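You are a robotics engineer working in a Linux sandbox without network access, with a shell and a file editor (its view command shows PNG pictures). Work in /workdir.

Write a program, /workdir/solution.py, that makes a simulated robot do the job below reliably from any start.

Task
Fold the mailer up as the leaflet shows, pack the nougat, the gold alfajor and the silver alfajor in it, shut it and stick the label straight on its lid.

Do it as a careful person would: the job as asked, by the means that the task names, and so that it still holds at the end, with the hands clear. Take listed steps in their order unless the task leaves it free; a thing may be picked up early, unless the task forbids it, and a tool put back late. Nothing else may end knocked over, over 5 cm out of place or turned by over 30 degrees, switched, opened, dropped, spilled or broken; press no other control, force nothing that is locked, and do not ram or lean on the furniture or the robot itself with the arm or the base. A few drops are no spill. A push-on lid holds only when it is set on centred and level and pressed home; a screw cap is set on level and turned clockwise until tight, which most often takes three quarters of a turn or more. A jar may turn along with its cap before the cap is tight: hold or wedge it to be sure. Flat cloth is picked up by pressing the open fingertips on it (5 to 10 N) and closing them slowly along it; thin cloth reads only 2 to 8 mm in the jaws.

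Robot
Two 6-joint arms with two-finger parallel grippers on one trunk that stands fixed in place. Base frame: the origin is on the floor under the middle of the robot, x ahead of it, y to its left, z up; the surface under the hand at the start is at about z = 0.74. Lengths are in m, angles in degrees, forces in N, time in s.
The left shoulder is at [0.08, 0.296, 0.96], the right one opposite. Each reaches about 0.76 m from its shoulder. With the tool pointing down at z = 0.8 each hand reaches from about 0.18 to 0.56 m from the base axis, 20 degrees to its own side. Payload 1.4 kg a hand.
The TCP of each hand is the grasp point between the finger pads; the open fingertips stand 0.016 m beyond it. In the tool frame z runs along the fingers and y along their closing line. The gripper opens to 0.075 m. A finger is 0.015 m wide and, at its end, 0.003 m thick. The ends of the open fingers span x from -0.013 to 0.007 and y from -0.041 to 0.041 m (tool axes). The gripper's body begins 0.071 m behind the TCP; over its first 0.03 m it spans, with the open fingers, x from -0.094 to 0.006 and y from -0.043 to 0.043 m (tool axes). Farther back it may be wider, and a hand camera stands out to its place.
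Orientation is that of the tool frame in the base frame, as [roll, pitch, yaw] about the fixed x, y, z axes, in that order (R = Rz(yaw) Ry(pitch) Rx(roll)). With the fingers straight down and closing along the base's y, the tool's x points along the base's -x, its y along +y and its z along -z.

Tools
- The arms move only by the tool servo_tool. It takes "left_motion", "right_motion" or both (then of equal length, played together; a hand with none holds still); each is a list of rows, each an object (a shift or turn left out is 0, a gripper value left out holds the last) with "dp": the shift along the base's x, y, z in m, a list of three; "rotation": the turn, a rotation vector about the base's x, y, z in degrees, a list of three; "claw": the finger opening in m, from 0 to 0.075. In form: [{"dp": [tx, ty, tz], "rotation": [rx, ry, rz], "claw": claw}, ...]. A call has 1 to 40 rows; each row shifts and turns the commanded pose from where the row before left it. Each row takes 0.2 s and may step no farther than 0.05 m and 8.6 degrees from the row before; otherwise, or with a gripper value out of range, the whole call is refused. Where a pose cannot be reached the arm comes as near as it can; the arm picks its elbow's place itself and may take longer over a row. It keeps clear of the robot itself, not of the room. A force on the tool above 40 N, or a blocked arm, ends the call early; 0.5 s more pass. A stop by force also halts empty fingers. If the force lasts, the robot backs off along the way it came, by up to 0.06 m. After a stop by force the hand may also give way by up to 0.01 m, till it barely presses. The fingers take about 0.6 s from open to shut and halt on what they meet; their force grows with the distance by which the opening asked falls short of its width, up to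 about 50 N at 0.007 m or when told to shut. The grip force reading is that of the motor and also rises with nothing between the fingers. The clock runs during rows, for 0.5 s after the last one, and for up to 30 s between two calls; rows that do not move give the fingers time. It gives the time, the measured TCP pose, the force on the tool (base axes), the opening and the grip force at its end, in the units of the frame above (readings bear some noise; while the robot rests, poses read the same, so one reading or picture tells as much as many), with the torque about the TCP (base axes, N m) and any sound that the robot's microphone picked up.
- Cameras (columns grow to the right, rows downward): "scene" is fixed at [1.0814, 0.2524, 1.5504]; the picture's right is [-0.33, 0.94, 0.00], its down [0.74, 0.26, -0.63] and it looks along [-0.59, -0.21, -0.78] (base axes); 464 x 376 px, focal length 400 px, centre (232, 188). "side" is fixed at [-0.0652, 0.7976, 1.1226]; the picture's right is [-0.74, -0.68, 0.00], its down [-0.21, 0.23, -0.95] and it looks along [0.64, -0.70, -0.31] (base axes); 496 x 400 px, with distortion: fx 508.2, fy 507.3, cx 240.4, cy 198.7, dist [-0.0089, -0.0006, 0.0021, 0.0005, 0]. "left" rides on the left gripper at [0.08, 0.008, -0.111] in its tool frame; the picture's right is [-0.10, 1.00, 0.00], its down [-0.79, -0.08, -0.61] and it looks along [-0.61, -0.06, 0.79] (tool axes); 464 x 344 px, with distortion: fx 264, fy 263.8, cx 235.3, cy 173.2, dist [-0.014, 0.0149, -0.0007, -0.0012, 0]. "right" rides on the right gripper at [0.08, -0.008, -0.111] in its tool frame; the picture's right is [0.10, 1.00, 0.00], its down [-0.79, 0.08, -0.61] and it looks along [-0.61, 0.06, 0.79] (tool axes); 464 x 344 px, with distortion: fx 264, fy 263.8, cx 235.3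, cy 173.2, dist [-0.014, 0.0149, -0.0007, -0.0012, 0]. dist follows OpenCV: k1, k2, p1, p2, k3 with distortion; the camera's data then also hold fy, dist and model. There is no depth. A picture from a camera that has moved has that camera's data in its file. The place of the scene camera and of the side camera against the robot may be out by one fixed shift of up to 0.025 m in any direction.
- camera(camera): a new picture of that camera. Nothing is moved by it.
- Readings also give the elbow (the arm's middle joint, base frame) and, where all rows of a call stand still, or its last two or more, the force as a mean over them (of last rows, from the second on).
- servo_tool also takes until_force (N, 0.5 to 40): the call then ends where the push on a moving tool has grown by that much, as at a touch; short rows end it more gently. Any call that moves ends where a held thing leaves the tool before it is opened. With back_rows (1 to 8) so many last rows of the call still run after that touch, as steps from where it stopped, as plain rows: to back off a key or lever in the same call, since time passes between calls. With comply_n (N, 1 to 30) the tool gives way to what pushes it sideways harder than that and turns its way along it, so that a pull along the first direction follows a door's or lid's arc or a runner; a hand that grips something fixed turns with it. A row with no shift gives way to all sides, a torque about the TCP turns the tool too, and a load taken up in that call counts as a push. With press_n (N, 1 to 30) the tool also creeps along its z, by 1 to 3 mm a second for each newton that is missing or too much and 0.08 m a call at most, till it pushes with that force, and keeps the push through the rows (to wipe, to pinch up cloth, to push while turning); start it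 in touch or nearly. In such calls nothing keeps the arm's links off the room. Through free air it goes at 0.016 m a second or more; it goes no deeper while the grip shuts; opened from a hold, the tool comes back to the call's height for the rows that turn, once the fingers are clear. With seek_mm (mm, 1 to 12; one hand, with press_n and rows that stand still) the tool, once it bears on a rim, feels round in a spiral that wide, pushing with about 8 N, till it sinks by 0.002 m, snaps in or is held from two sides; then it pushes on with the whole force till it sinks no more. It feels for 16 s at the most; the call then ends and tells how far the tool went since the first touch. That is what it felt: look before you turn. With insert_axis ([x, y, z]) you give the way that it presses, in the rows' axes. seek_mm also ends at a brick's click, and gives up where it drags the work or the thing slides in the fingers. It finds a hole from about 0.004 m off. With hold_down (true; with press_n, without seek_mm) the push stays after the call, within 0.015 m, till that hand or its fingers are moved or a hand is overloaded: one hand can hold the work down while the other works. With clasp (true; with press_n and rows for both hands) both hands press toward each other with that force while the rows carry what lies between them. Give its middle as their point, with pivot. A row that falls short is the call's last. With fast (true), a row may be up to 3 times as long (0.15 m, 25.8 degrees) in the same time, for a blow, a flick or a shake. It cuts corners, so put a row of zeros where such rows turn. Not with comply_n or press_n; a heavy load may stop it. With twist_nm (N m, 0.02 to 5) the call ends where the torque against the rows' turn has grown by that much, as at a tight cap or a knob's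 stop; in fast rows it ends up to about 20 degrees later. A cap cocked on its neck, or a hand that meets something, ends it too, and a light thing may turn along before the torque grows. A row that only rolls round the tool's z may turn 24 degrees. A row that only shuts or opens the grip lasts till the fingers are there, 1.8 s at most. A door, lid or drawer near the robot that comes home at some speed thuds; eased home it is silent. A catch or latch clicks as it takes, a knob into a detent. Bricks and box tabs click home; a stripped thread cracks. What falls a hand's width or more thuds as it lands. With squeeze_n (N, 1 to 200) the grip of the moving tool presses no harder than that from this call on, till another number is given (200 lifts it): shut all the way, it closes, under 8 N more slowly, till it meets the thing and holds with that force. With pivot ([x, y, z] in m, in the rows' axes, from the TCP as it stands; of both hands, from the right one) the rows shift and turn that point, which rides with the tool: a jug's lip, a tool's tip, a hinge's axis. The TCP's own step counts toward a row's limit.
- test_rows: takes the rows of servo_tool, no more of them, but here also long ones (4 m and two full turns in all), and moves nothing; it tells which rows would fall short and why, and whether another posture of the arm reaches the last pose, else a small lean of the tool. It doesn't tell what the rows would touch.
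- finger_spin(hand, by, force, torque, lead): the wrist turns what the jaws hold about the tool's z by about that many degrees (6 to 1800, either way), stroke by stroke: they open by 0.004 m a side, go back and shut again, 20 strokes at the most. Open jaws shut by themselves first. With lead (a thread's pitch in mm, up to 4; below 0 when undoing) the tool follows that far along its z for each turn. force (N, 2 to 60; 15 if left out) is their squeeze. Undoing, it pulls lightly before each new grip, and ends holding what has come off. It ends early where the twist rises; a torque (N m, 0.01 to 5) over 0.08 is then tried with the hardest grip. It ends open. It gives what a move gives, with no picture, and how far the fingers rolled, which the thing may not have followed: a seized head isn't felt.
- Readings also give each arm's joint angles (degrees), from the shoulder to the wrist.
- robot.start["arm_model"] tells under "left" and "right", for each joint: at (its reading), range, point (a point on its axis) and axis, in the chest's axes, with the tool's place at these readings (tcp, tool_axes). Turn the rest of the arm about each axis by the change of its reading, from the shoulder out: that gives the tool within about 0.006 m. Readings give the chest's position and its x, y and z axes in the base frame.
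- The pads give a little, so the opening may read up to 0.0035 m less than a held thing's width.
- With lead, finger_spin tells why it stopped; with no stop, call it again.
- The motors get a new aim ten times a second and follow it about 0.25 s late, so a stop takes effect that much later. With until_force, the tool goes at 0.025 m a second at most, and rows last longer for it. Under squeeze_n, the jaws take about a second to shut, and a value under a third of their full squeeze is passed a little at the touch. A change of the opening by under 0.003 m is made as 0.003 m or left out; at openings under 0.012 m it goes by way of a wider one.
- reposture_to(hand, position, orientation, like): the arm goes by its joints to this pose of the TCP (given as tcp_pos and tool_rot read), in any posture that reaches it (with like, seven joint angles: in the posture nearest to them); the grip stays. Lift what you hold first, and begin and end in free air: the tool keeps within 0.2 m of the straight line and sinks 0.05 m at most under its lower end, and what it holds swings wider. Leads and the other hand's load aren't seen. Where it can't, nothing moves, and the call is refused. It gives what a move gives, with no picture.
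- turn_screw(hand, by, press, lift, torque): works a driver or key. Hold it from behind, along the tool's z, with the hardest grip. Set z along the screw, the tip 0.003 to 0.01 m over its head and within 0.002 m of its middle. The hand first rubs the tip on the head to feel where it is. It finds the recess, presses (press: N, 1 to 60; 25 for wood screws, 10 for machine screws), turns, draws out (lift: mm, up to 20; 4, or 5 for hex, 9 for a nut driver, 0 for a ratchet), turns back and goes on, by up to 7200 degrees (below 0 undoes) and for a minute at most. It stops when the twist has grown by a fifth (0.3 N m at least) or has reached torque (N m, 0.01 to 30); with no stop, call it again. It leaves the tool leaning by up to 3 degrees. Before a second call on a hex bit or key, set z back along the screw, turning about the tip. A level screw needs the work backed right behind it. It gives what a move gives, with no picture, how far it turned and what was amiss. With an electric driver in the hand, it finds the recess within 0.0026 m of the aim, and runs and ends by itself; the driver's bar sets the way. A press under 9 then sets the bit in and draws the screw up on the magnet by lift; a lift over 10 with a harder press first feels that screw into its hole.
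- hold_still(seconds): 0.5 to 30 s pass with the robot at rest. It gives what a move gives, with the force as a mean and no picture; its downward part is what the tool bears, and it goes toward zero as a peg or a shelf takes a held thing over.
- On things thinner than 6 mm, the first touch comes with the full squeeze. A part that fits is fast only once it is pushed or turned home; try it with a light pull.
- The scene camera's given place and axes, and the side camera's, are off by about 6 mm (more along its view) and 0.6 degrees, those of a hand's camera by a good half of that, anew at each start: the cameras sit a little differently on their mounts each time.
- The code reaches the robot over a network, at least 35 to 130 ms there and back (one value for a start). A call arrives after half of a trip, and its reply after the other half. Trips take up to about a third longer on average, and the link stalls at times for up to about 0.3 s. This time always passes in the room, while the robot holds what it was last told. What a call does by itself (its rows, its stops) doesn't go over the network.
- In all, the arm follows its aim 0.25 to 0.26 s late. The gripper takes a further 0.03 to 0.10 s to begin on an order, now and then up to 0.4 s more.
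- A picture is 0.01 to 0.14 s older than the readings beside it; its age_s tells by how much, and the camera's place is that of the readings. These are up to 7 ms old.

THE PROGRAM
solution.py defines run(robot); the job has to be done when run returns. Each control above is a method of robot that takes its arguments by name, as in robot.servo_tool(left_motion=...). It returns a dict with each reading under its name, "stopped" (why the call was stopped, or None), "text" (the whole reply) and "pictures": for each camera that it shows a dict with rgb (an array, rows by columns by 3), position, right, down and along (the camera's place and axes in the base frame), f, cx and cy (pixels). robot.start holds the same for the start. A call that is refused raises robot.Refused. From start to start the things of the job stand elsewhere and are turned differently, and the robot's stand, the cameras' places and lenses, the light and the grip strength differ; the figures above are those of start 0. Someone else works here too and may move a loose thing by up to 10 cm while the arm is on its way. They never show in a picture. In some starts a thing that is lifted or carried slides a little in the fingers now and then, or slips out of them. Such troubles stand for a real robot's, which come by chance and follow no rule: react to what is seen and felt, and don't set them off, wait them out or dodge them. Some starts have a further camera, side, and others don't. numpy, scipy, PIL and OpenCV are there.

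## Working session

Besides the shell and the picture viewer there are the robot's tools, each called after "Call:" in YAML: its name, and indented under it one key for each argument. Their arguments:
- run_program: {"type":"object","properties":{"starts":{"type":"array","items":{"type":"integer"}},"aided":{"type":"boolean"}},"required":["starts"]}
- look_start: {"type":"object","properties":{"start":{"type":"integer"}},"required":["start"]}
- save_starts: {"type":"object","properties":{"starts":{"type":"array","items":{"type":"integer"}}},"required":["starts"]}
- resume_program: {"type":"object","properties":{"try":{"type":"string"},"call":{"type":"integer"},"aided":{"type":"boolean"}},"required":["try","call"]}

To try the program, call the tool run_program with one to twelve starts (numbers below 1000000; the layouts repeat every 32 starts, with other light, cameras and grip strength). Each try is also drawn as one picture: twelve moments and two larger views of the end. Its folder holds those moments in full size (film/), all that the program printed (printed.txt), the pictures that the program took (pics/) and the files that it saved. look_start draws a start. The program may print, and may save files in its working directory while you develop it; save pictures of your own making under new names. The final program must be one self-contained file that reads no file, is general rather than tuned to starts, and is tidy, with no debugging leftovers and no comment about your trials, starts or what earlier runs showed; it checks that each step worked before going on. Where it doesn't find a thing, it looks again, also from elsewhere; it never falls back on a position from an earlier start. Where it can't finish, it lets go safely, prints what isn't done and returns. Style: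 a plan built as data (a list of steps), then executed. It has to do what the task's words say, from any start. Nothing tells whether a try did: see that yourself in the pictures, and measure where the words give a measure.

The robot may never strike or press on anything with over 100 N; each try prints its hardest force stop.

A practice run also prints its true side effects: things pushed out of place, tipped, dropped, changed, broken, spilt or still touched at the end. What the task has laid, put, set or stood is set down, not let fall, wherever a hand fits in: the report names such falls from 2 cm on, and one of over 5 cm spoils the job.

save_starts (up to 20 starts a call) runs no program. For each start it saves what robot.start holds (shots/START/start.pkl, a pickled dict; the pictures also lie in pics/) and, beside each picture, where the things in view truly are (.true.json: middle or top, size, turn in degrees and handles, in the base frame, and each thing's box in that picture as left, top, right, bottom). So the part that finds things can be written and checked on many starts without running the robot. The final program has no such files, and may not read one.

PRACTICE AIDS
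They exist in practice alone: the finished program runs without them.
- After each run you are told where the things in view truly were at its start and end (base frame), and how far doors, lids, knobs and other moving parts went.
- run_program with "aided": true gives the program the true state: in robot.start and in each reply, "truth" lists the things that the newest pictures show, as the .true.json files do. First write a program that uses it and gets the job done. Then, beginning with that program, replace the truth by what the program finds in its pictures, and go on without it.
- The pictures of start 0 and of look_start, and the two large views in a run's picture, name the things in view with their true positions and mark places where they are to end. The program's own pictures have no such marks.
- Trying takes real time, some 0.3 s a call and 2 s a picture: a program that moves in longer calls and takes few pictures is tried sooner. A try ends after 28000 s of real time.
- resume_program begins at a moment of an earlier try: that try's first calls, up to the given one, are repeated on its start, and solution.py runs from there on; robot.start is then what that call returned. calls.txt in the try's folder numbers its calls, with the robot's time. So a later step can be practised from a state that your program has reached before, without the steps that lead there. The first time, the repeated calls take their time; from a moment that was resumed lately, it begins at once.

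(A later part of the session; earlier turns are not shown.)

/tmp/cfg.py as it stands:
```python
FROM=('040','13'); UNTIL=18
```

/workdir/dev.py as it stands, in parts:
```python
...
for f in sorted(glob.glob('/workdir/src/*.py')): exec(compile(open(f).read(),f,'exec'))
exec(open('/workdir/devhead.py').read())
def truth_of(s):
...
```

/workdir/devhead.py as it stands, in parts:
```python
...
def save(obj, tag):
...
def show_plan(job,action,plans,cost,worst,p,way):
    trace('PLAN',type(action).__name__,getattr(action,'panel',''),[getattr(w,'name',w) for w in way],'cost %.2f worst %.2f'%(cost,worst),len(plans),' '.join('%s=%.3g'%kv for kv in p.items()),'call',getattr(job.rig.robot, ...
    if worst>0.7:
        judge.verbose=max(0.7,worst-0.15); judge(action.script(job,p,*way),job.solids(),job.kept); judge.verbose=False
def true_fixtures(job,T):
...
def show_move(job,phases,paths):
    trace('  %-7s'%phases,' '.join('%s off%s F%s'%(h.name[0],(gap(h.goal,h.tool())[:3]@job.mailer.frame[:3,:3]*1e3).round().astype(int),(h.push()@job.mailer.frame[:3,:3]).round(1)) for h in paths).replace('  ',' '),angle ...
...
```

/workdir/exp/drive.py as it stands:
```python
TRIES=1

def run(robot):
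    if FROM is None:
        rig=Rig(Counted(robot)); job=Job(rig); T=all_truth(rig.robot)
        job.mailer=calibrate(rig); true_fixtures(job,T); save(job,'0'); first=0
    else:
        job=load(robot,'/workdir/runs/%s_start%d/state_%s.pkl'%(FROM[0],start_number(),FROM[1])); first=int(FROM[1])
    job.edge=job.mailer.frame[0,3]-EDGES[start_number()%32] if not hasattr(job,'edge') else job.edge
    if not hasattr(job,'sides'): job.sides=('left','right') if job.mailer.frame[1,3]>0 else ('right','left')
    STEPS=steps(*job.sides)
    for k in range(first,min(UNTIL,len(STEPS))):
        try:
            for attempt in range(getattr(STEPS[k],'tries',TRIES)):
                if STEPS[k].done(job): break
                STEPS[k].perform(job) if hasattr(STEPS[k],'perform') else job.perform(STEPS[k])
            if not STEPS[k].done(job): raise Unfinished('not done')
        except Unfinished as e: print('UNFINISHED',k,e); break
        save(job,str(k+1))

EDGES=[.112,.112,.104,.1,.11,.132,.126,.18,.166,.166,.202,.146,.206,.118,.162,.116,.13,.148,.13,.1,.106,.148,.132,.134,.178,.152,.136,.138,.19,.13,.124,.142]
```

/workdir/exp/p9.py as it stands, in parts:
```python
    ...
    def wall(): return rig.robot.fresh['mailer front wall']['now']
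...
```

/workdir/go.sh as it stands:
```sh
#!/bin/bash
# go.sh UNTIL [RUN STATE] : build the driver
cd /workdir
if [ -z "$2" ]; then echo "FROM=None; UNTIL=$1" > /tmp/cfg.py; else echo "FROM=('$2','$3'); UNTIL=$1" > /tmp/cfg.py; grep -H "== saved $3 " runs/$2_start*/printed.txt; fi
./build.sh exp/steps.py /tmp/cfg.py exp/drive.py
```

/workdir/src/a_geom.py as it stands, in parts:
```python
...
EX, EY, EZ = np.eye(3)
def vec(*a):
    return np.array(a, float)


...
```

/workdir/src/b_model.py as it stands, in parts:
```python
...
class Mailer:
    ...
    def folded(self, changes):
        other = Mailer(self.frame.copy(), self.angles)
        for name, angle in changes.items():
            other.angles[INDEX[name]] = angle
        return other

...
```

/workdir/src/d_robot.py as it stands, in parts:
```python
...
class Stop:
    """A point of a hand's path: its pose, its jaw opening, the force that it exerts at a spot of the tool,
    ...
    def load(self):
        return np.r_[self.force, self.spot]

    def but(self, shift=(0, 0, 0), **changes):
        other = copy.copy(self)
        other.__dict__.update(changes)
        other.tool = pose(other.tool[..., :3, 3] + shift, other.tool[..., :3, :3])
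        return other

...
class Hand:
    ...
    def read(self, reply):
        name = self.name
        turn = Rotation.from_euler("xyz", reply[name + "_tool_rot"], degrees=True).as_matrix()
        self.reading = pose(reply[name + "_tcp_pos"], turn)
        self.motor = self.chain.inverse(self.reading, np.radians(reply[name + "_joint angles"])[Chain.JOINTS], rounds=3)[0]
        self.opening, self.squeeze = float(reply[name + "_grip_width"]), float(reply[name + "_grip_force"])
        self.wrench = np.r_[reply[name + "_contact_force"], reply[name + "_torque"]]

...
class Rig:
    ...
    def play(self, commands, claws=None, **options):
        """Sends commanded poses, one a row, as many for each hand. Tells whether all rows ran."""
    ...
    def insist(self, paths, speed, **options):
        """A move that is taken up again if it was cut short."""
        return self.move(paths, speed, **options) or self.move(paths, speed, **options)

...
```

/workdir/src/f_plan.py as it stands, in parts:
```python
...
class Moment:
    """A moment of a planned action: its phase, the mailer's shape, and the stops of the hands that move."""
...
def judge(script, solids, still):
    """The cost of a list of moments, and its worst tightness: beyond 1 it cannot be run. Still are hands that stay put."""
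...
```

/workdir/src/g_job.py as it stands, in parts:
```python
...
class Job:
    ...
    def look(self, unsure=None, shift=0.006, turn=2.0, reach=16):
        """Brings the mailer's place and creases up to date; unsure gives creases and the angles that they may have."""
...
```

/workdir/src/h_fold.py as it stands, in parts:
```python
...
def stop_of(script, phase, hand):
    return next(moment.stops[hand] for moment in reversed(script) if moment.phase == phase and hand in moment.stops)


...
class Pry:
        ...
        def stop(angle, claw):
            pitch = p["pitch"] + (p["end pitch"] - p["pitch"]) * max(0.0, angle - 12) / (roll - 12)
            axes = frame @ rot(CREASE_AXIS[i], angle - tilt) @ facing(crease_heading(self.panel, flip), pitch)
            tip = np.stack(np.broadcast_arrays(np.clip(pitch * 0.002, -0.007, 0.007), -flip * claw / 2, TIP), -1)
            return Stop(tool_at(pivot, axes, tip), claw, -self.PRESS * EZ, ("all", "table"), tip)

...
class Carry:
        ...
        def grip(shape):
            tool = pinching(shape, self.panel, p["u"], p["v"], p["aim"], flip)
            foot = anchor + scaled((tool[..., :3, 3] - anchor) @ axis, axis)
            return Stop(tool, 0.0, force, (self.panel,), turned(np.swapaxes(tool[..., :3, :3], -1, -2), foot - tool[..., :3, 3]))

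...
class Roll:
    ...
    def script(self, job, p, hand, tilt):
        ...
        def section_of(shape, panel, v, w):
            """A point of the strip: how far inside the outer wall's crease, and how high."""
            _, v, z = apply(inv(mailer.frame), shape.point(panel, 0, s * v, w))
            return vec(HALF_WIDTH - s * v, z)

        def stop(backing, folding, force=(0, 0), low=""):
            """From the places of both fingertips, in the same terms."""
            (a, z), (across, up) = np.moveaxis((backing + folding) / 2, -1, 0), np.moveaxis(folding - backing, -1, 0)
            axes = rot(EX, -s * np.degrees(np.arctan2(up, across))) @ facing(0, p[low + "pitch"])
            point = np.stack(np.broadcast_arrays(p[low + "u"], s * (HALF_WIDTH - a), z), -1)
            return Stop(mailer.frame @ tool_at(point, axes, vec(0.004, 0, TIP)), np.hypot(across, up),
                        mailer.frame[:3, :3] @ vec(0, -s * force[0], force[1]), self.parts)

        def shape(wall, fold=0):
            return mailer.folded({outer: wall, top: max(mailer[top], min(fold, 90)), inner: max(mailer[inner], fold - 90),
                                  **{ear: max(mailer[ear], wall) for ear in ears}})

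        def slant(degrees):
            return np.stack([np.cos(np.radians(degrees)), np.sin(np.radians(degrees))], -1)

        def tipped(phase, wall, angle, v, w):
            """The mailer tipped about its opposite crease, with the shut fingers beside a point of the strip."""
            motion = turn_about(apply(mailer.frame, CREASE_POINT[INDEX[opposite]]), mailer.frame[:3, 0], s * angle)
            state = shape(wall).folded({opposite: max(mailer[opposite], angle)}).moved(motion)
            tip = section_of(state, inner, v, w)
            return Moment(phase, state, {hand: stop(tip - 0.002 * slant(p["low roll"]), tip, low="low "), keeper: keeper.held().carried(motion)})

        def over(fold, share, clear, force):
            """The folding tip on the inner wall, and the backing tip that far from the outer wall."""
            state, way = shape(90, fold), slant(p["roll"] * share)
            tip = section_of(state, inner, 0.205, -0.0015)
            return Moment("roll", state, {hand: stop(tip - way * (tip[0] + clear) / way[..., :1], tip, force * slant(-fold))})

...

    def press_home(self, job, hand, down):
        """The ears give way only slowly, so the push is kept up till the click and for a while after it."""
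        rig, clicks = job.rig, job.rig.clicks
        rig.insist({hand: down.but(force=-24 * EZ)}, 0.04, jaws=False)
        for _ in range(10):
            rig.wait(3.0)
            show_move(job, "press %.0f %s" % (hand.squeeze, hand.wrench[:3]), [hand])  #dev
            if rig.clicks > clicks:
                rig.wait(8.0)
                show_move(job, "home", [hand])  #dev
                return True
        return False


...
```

```bash
cd /workdir; python3 - <<'E'
s=open('src/h_fold.py').read()
a=s.index('''        def over(fold, share'''); b=s.index('    def press_home')
new='''        def over(phase, fold, v, share, clear, force):
            """The folding tip on the inner wall, and the backing tip that far from the outer wall."""
            state, way = shape(90, fold), slant(p["roll"] * share)
            tip = section_of(state, inner, v, -0.0015)
            return Moment(phase, state, {hand: stop(tip - way * (tip[0] + clear) / way[..., :1], tip, force * slant(-fold))})

        begin = max(mailer[outer], 0)
        beside = tipped("tip", begin, tilt, 0.255, -0.015)
        upright, locked = shape(88), shape(90, 180).folded({"front": 90})
        tip = section_of(upright, inner, 0.205, -0.0015)
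        shut = stop(vec(-0.0015, 0.034), vec(0.0083, 0.034)).but(claw=0.0)
        return [Moment("start", mailer, {hand: beside.stops[hand].but(touch=())}), beside, tipped("under", begin, tilt, 0.205, -0.022),
                tipped("under", begin, tilt, 0.198, -0.006), tipped("lift", max(begin, 25), tilt / 2, 0.2, -0.005),
                tipped("lift", max(begin, 55), 0, 0.203, -0.004), Moment("push", upright, {hand: stop(tip - 0.05 * slant(p["roll"]), tip, (2, 0))}),
                over("roll", 45, 0.205, 0.85, 0.016, 3.5), over("roll", 90, 0.21, 0.5, 0.012, 3.5), over("roll", 115, 0.213, 0.3, 0.008, 3.0),
                over("roll", 140, 0.208, 0.1, 0.004, 2.0), over("close", 158, 0.199, 0, 0.002, 1.0), over("close", 178, 0.187, 0, 0.0015, 0),
                Moment("shut", locked, {hand: shut.but(EZ * 0.022)}), Moment("down", locked, {hand: shut}),
                Moment("leave", locked, {hand: shut.but(claw=0.026)}), Moment("leave", locked, {hand: shut.but(EZ * 0.055, claw=0.026)})]

    def run(self, job, script, hand, tilt):
        script, rig = script(), job.rig
        job.play(script, "tip under lift push roll", 0.06)
        save(job, "r" + self.side[0])  #dev
        for _ in range(4):
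            job.play(script, "close shut", 0.02, squeeze_n=10)
            rig.grip(hand, 0.0, squeeze_n=4)
            show_move(job, "sq %.4f %.0f" % (hand.opening, hand.squeeze), [hand])  #dev
            if hand.opening < 0.007:
                break
            if hand.opening < 0.0108 and hand.squeeze < 15:
                self.clicked = self.press_home(job, hand, stop_of(script, "down", hand).but(-EZ * 0.012, spot=(0.006, 0, -0.071)))
                if self.clicked:
                    break
            rig.insist({hand: Stop(hand.goal)}, 0.04, jaws=False)
            rig.insist({hand: stop_of(script, "roll", hand)}, 0.04)
        rig.insist({hand: Stop(hand.goal)}, 0.04, jaws=False)
        rig.grip(hand, 0.026, squeeze_n=200)
        job.play(script, "leave", 0.08)
        job.mailer = script[-1].mailer if self.clicked else job.mailer
        job.look(shift=0.01, turn=3, reach=24)

'''
s=s[:a]+new+s[b:]
open('src/h_fold.py','w').write(s)
s=open('devhead.py').read()
s=s.replace("    if worst>0.7:\n        judge.verbose=max(0.7,worst-0.15)","    if worst>0.97:\n        judge.verbose=max(0.7,worst-0.05)")
open('devhead.py','w').write(s)
s=open('exp/drive.py').read()
s=s.replace("for attempt in range(getattr(STEPS[k],'tries',TRIES)):","for attempt in range(1 if isinstance(STEPS[k],Roll) else getattr(STEPS[k],'tries',TRIES)):")
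open('exp/drive.py','w').write(s)
E
./go.sh 18 050 16
```

```text
runs/050_start14/printed.txt:== saved 16 call 311 sim 652 real 142 {'servo_tool': [17, 88, 0, 636], 'camera': [12, 11, 12, 0], 'hold_still': [3, 34, 0, 16]}
```

Call:
resume_program:
  try: "050_start14"
  call: 311
  aided: true

```text
start 14: the program ran to its end; ended at 728 s after 35 calls; force stops 0; side effects: none; picture: runs/052_start14/film.png
truly, at the start (base frame, m): mailer middle [0.456, 0.097, 0.741], turned -85.0 degrees; nougat middle [0.643, 0.29, 0.748], turned -30.0 degrees; mailer inside top [0.46, 0.097, 0.743], turned -85.0 degrees; gold alfajor middle [0.465, -0.243, 0.749], turned -52.0 degrees; silver alfajor middle [0.514, -0.333, 0.749], turned 104.0 degrees; label middle [0.549, -0.16, 0.815], turned -93.0 degrees; mailer front wall middle [0.366, 0.089, 0.741], turned to -0.0 degrees (shut 90.0, open 0.0); mailer left front ear middle [0.358, 0.193, 0.741], turned to -0.0 degrees (shut 90.0, open 0.0); mailer right inner wall middle [0.473, -0.102, 0.741], turned to 0.0 degrees (shut 90.0, open 0.0); mailer left outer wall middle [0.445, 0.216, 0.741], turned to -0.0 degrees (shut 90.0, open 0.0); mailer right front ear middle [0.376, -0.015, 0.741], turned to -0.0 degrees (shut 90.0, open 0.0); mailer right wall top middle [0.469, -0.063, 0.741], turned to 0.0 degrees (shut 90.0, open 0.0); mailer left wall top middle [0.442, 0.256, 0.741], turned to 0.0 degrees (shut 90.0, open 0.0); mailer right outer wall middle [0.466, -0.023, 0.741], turned to -0.0 degrees (shut 90.0, open 0.0); mailer left inner wall middle [0.439, 0.295, 0.741], turned to 0.0 degrees (shut 90.0, open 0.0); label feeder middle [0.59, -0.163, 0.777], turned -93.0 degrees
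truly, at the end (base frame, m): mailer middle [0.409, 0.103, 0.741], turned -82.0 degrees; nougat middle [0.643, 0.29, 0.748], turned -30.0 degrees; gold alfajor middle [0.465, -0.243, 0.749], turned -52.0 degrees; silver alfajor middle [0.514, -0.333, 0.749], turned 104.0 degrees; label middle [0.549, -0.16, 0.815], turned -93.0 degrees; mailer left wall top middle [0.397, 0.182, 0.815], turned to 90.2 degrees (shut 90.0, open 0.0); mailer right wall top middle [0.421, 0.024, 0.815], turned to 89.7 degrees (shut 90.0, open 0.0); mailer left lid wing middle [0.448, 0.209, 0.866], turned to 0.7 degrees (shut 90.0, open 0.0); mailer left inner wall middle [0.398, 0.179, 0.779], turned to 89.3 degrees (shut 90.0, open 0.0); mailer left outer wall middle [0.397, 0.186, 0.778], turned to 89.6 degrees (shut 90.0, open 0.0); mailer left back ear middle [0.427, 0.187, 0.777], turned to 89.5 degrees (shut 90.0, open 0.0); mailer right lid wing middle [0.477, 0.013, 0.866], turned to 0.3 degrees (shut 90.0, open 0.0); mailer right inner wall middle [0.42, 0.027, 0.779], turned to 89.7 degrees (shut 90.0, open 0.0); mailer right front ear middle [0.391, 0.019, 0.777], turned to 89.5 degrees (shut 90.0, open 0.0); mailer right outer wall middle [0.421, 0.02, 0.778], turned to 89.6 degrees (shut 90.0, open 0.0); mailer left front ear middle [0.367, 0.178, 0.777], turned to 89.5 degrees (shut 90.0, open 0.0)
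truly, parts that move: mailer front wall turns from 90 (shut) to 0 (open) degrees: -0 at the start, -0 to 89 on the way, 89 at the end; mailer left front ear turns from 90 (shut) to 0 (open) degrees: -0 at the start, -0 to 90 on the way, 89.5 at the end; mailer right inner wall turns from 90 (shut) to 0 (open) degrees: 0 at the start, 0 to 112 on the way, 89.7 at the end; mailer left outer wall turns from 90 (shut) to 0 (open) degrees: -0 at the start, -0 to 90.3 on the way, 89.6 at the end; mailer right front ear turns from 90 (shut) to 0 (open) degrees: -0 at the start, -0 to 90 on the way, 89.5 at the end; mailer right wall top turns from 90 (shut) to 0 (open) degrees: 0 at the start, -0.1 to 91.8 on the way, 89.7 at the end; mailer left wall top turns from 90 (shut) to 0 (open) degrees: 0 at the start, 0 to 99 on the way, 90.2 at the end; mailer right outer wall turns from 90 (shut) to 0 (open) degrees: -0 at the start, -0 to 90.3 on the way, 89.6 at the end
0/90 Ro 92/90 Rt 90/90 Ri 90/91
  tip under lift push roll l off[-4 2 -3] F[ 0.7 1.5 -1.3] r off[-8 -4 -4] F[ 1.3 0.1 -9.5] b90 Lbe90 Lfe90 Li47 Lo90 Lt99 Rbe90 Rfe90 Ri90 Ro90 Rt90 M[0.41, 0.1, 0.742] 8
== saved rl call 317 sim 676 real 142 {'servo_tool': [3, 36, 0, 676], 'camera': [3, 2, 3, 0]}
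  close shut l off[ -7  1 -10] F[-3.4 1.4 6.3] f88 Lbe89 Lfe89 Li70 Lo89 Lt93 Rbe90 Rfe90 Ri90 Ro90 Rt91 M[0.407, 0.106, 0.745] 9
  sq 0.0198 6 l off[ -7  1 -10] F[-3.1 1.3 5.9] Lbe89 Lfe89 Li70 Llidw1 Lo89 Lt93 Rbe90 Rfe90 Ri90 Ro90 Rt91 M[0.407, 0.107, 0.745] 9
  close shut l off[ -7  4 -10] F[-4.2 1.1 6.9] Lbe89 Lfe89 Li82 Llidw1 Lo89 Lt85 Rbe90 Rfe90 Ri89 Ro90 Rt91 M[0.406, 0.109, 0.744] 10
  sq 0.0182 4 l off[ -7  4 -10] F[-3.5 0.9 6.2] Lbe89 Lfe89 Li83 Llidw1 Lo89 Lt85 Rbe90 Rfe90 Ri89 Ro90 Rt91 M[0.406, 0.109, 0.744] 10
  close shut l off[ -8  6 -12] F[-4.2 0.8 7.9] f88 Lbe90 Lfe90 Li106 Lo90 Lt70 Rbe90 Rfe90 Ri89 Ro90 Rt92 M[0.405, 0.11, 0.745] 10
  sq 0.0116 7 l off[ -8  7 -12] F[-4.  0.7 7.8] Lbe90 Lfe90 Li107 Llidw1 Lo90 Lt70 Rbe90 Rfe90 Ri89 Ro90 Rt92 M[0.405, 0.11, 0.745] 10
  close shut l off[-4 8 -8] F[-4.3 0.2 6.2] Lbe90 Lfe90 Li106 Llidw1 Lo90 Lt74 Rbe90 Rfe90 Ri89 Ro90 Rt92 M[0.405, 0.11, 0.744] 10
  sq 0.0096 8 l off[-4 8 -8] F[-3.9 0.  5.6] Lbe90 Lfe90 Li106 Llidw1 Lo90 Lt74 Rbe90 Rfe90 Ri89 Ro90 Rt92 M[0.405, 0.11, 0.744] 10
   [332 servo_tool] heard: click, click
  press 4 [-1.9  2.  30. ] l off[-14 11 -8] F[ 4.6  0.5 -18.8] f89 Lbe90 Lfe90 Li89 Lo90 Lt91 Rbe90 Rfe90 Ri90 Ro90 Rt91 M[0.406, 0.11, 0.741] 9
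  home    l off[-13 10 -8] F[ 4.6  0.5 -19. ] f89 Lbe90 Lfe90 Li89 Lo90 Lt91 Rbe90 Rfe90 Ri90 Ro90 Rt91 M[0.406, 0.11, 0.741] 9
  leave   l off[-1 3 -1] F[-1.2 0.3 1.6] Lbe90 Lfe90 Li89 Llidw1 Lo90 Lt90 Rbe90 Rfe90 Ri90 Ro90 Rt91 M[0.406, 0.109, 0.742] 9
  look [(208, 258), (48, 85), (32, 96)] err 0.1 -0.6 0.0 f 90/? b 90/? Lfe 90/? Lbe 90/90 Lo 89/90 Lt 90/90 Li 90/89 Rfe 90/90 Rbe 90/90 Ro 92/90 Rt 90/91 Ri 90/90
== saved 17 call 340 sim 722 real 224 {'servo_tool': [21, 96, 0, 710], 'camera': [6, 5, 6, 0], 'hold_still': [2, 18, 0, 12]}
  release r off[-4 -3 0] F[1.5 0.1 0.5] Lbe90 Lfe90 Li89 Llidw1 Lo90 Lt90 Rfe90 Ri90 Ro90 Rt90 M[0.409, 0.103, 0.741] 8
  look [(218, 238), (43, 92), (55, 62)] err -0.6 -0.7 0.2 f 90/? b 89/? Lfe 90/90 Lbe 90/90 Lo 88/90 Lt 90/90 Li 90/89 Rfe 90/90 Rbe 90/? Ro 90/90 Rt 90/90 Ri 90/90
== saved 18 call 346 sim 728 real 232 {'servo_tool': [24, 101, 0, 716], 'camera': [9, 6, 9, 0], 'hold_still': [2, 18, 0, 12]}
```

```bash
cd /workdir; cat exp/offline.py dev.py; python3 - <<'E'
import json,glob,numpy as np,math
for s in range(32):
    T={}
    for f in glob.glob(f'shots/{s}/pics/*.true.json'):
        for t in json.load(open(f))['things']: T.setdefault(t['name'],t)
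    def d(n,b):
        if n not in T: return '   ?   '
        c=T[n]['centre']; br=math.degrees(math.atan2(c[1]-b,c[0]-0.06))
        return '(%.2f %5.2f r%.2f y%4.0f)'%(c[0],c[1],math.hypot(c[0]-0.06,c[1]-b),((T[n]['yaw']-br+90)%180-90))
    m=T['mailer']
    print(s,'M %.2f %5.2f %3.0f'%(*m['centre'][:2],m['yaw']+90),'N',d('nougat',0.3),'G',d('gold alfajor',-0.3)[:-7],'S',d('silver alfajor',-0.3)[:-7],'L',d('label',-0.3)[:-7],T['label']['yaw']+90 if 'label' in T else '')
E
```

```text
exec(open('/workdir/dev.py').read()); exec(open('/workdir/exp/steps.py').read())
def fake_job(s,x=0.39):
    st=start_of(s); T=truth_of(s)
    class R: start=st; Refused=Exception
    rig=Rig(R()); job=Job(rig); job.mailer=Mailer(true_pose(T['mailer'])); true_fixtures(job,T)
    if x: job.mailer.frame[0,3]=x
    return job
def dry(job,first,last,STEPS=None):
    out=[]
    for k,a in enumerate((STEPS or steps_of(job))[:last]):
        if k==0: continue
        if isinstance(a,Release): job.kept.remove(job.rig.hands[a.side]); continue
        if k<first and isinstance(a,(Pry,Carry)) and not getattr(a,'keep',0):
            job.mailer=job.mailer.folded({a.panel:a.enough+4}) if isinstance(a,Pry) else a.rest(job.mailer); continue
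        w=0
        for n in range(3):
            worst,p,way=job.plan(a); sc=a.script(job,p,*way); w=max(w,worst)
            for m in sc:
                if m.phase=='later': continue
                job.mailer=m.mailer
                for h,st in m.stops.items(): h.motor=h.solve(st.tool)[0]; h.goal=st.tool; h.claw=float(st.claw); h.load=st.load(); h.touch=st.touch
            if getattr(a,'keep',0) or isinstance(a,(Keep,Hold)): job.kept.append(way[0])
            if a.done(job): break
        out.append((k,w,way[0].name[0]))
    return out
if __name__=='__main__':
  first,last=map(int,sys.argv[1].split(':'))
  for s in map(int,sys.argv[2:]):
    job=fake_job(s); print('start',s,job.mailer.frame[:2,3],round(yaw_of(job.mailer.frame)))
    dry(job,first,last)
import pickle,json,glob,os,sys,time
for f in sorted(glob.glob('/workdir/src/*.py')): exec(compile(open(f).read(),f,'exec'))
exec(open('/workdir/devhead.py').read())
def truth_of(s):
    T={}
    for f in glob.glob(f'/workdir/shots/{s}/pics/*.true.json'):
        for t in json.load(open(f))['things']: T.setdefault(t['name'],t)
    return T
def start_of(s): return pickle.load(open(f'/workdir/shots/{s}/start.pkl','rb'))
def true_frame(m): return pose([*m['centre'][:2],0.7415],rot(EZ,m['yaw']+90))
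def overlay(view,mailer,scale=2,flip=False):
    img=cv2.resize(view.rgb.astype('u1'),None,fx=scale,fy=scale,interpolation=cv2.INTER_CUBIC)
    hid=cv2.resize(view.hidden,None,fx=scale,fy=scale); cs,_=cv2.findContours(hid,cv2.RETR_LIST,cv2.CHAIN_APPROX_NONE); cv2.drawContours(img,cs,-1,(90,90,255),1)
    if mailer is not None:
        poses=mailer.poses(); P=np.einsum("nij,nj->ni",poses[EDGE_OWNER,:3,:3],EDGE_POINT)+poses[EDGE_OWNER,:3,3]
        f,r=cast(poses,view.pose[:3,3],P); uv,z=view.project(P); vis=(r>1-0.005/np.maximum(z,.01))&(z>0.02)
        for u in uv[vis]: cv2.circle(img,tuple(np.round((u+.5)*scale-.5).astype(int)),0,(255,255,0),-1)
        o,pts,px,n,w=outline_in(view,poses)
        if len(px):
            off,found,seen=find_rims(view,px,n,3)
            for u,f in zip(px,found&(abs(off)<1.5)): cv2.circle(img,tuple(np.round((u+.5)*scale-.5).astype(int)),1,(0,255,0) if f else (255,0,0),-1)
    return np.ascontiguousarray(img[::-1,::-1]) if flip else img
def tile(imgs,path,cols=2,labels=None):
    h=max(i.shape[0] for i in imgs); w=max(i.shape[1] for i in imgs); W=np.zeros((h*((len(imgs)+cols-1)//cols),w*cols,3),'u1')
    for k,i in enumerate(imgs):
        W[h*(k//cols):h*(k//cols)+i.shape[0],w*(k%cols):w*(k%cols)+i.shape[1]]=i
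        if labels: cv2.putText(W,str(labels[k]),(w*(k%cols)+3,h*(k//cols)+14),0,0.5,(255,255,0))
    cv2.imwrite(path,W[...,::-1])
0 M 0.41  0.22   6 N (0.71  0.41 r0.66 y -10) G (0.44 -0.08 r0.44 S (0.50 -0.23 r0.45 L (0.53 -0.09 r0.51 -4.0
1 M 0.40  0.02  14 N (0.61  0.31 r0.55 y  85) G (0.58 -0.11 r0.56 S (0.40 -0.25 r0.34 L (0.52 -0.28 r0.46 -2.0
2 M 0.44  0.12  -7 N (0.71  0.38 r0.66 y -76) G (0.45 -0.31 r0.39 S (0.64 -0.09 r0.62 L (0.48 -0.16 r0.44 -14.0
3 M 0.44  0.08 -13 N (0.61  0.23 r0.56 y   9) G (0.45 -0.24 r0.39 S (0.56 -0.46 r0.52 L (0.57 -0.34 r0.52 7.0
4 M 0.34  0.18  -2 N (0.53  0.36 r0.48 y -32) G (0.44 -0.37 r0.38 S (0.39 -0.26 r0.34 L (0.49 -0.22 r0.44 11.0
5 M 0.38  0.14   6 N (0.69  0.32 r0.63 y  84) G (0.31 -0.13 r0.30 S (0.42 -0.28 r0.37 L (0.46 -0.14 r0.43 -19.0
6 M 0.37  0.19  13 N (0.74  0.28 r0.68 y  75) G (0.33 -0.08 r0.35 S (0.43 -0.35 r0.38 L (0.43 -0.19 r0.38 17.0
7 M 0.47  0.12   6 N (0.69  0.36 r0.63 y -21) G (0.37 -0.17 r0.33 S (0.36 -0.28 r0.30 L (0.51 -0.24 r0.45 14.0
8 M 0.46  0.08  20 N (0.79  0.31 r0.73 y  -2) G (0.35 -0.14 r0.33 S (0.35 -0.23 r0.30 L (0.52 -0.28 r0.46 -31.0
9 M 0.46  0.16   8 N (0.72  0.33 r0.66 y  24) G (0.61 -0.04 r0.61 S (0.39 -0.31 r0.33 L (0.55 -0.21 r0.49 10.0
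10 M 0.45  0.04 -18 N (0.68  0.22 r0.63 y -53) G (0.52 -0.24 r0.47 S (0.32 -0.43 r0.29 L (0.41 -0.39 r0.37 14.0
11 M 0.36 -0.03  13 N (0.56  0.23 r0.50 y  73) G (0.24 -0.18 r0.21 S (0.29 -0.28 r0.23 L (0.42 -0.32 r0.36 9.0
12 M 0.45  0.22   7 N (0.66  0.41 r0.61 y  23) G (0.39 -0.12 r0.38 S (0.34 -0.27 r0.28 L (0.47 -0.13 r0.45 12.0
13 M 0.41  0.16   8 N (0.73  0.35 r0.68 y  31) G (0.41 -0.16 r0.38 S (0.38 -0.28 r0.32 L (0.51 -0.17 r0.47 18.0
14 M 0.46  0.10   5 N (0.64  0.29 r0.58 y -29) G (0.47 -0.24 r0.41 S (0.51 -0.33 r0.46 L (0.55 -0.16 r0.51 -3.0
15 M 0.41  0.02   6 N (0.78  0.18 r0.73 y -30) G (0.61 -0.18 r0.56 S (0.31 -0.21 r0.26 L (0.50 -0.35 r0.44 19.0
16 M 0.42 -0.03  17 N (0.72  0.18 r0.67 y  83) G (0.47 -0.49 r0.46 S (0.40 -0.36 r0.34 L (0.49 -0.31 r0.44 -23.0
17 M 0.39  0.09 -16 N (0.55  0.27 r0.49 y  49) G (0.31 -0.31 r0.25 S (0.34 -0.47 r0.33 L (0.47 -0.30 r0.41 -20.0
18 M 0.42  0.19  -3 N (0.74  0.30 r0.69 y  12) G (0.30 -0.10 r0.31 S (0.43 -0.14 r0.41 L (0.53 -0.09 r0.52 -10.0
19 M 0.29  0.11  11 N (0.72  0.24 r0.66 y  56) G (0.24 -0.17 r0.22 S (0.35 -0.36 r0.30 L (0.41 -0.23 r0.36 1.0
20 M 0.45  0.11   8 N (0.76  0.31 r0.70 y  86) G (0.50 -0.26 r0.44 S (0.56 -0.40 r0.51 L (0.59 -0.22 r0.54 10.0
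21 M 0.39  0.14   9 N (0.51  0.38 r0.45 y  33) G (0.32 -0.11 r0.32 S (0.41 -0.21 r0.36 L (0.49 -0.21 r0.44 -8.0
22 M 0.37  0.07  -8 N (0.53  0.27 r0.47 y  -2) G (0.35 -0.33 r0.29 S (0.53 -0.20 r0.48 L (0.45 -0.35 r0.40 1.0
23 M 0.33  0.05  -3 N (0.60  0.19 r0.55 y -65) G (0.27 -0.23 r0.22 S (0.41 -0.44 r0.38 L (0.36 -0.27 r0.30 19.0
24 M 0.42  0.07  22 N (0.51  0.34 r0.45 y  55) G (0.36 -0.21 r0.32 S (0.45 -0.37 r0.40 L (0.48 -0.24 r0.42 -17.0
25 M 0.45  0.12 -13 N (0.62  0.35 r0.57 y   0) G (0.34 -0.18 r0.30 S (0.46 -0.38 r0.41 L (0.54 -0.15 r0.50 1.0
26 M 0.38 -0.03   2 N (0.66  0.16 r0.62 y  10) G (0.51 -0.22 r0.45 S (0.40 -0.29 r0.34 L (0.41 -0.41 r0.37 8.0
27 M 0.43  0.10 -10 N (0.64  0.27 r0.58 y  76) G (0.37 -0.24 r0.32 S (0.59 -0.14 r0.55 L (0.48 -0.35 r0.42 19.0
28 M 0.43  0.17   5 N (0.77  0.27 r0.71 y -35) G (0.34 -0.09 r0.34 S (0.50 -0.12 r0.48 L (0.41 -0.25 r0.36 -10.0
29 M 0.37  0.03  14 N (0.70  0.19 r0.65 y  26) G (0.34 -0.42 r0.30 S (0.28 -0.18 r0.25 L (0.43 -0.28 r0.38 24.0
30 M 0.46 -0.04  28 N (0.77  0.15 r0.73 y  85) G (0.40 -0.32 r0.34 S (0.51 -0.48 r0.49 L (0.56 -0.32 r0.50 -17.0
31 M 0.43  0.03  33 N (0.73  0.27 r0.67 y  64) G (0.43 -0.19 r0.38 S (0.54 -0.40 r0.49 L (0.53 -0.27 r0.47 0.0
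```

```bash
cd /workdir; ls; wc -l src/*.py exp/steps.py exp/drive.py devhead.py; cat build.sh go.sh
```

```text
build.sh
dev.py
devhead.py
exp
go.sh
lay.py
mont.py
pics
runs
shots
solution.py
src
start0
up.py
v
  187 src/a_geom.py
  143 src/b_model.py
  314 src/c_vision.py
  287 src/d_robot.py
  100 src/e_calib.py
  183 src/f_plan.py
   92 src/g_job.py
  477 src/h_fold.py
   14 exp/steps.py
   21 exp/drive.py
  107 devhead.py
 1925 total
#!/bin/bash
# build.sh exp/x.py : dev build
cd /workdir; cat src/*.py devhead.py "$@" > solution.py; python3 -c "import ast;ast.parse(open('solution.py').read())"
#!/bin/bash
# go.sh UNTIL [RUN STATE] : build the driver
cd /workdir
if [ -z "$2" ]; then echo "FROM=None; UNTIL=$1" > /tmp/cfg.py; else echo "FROM=('$2','$3'); UNTIL=$1" > /tmp/cfg.py; grep -H "== saved $3 " runs/$2_start*/printed.txt; fi
./build.sh exp/steps.py /tmp/cfg.py exp/drive.py
```

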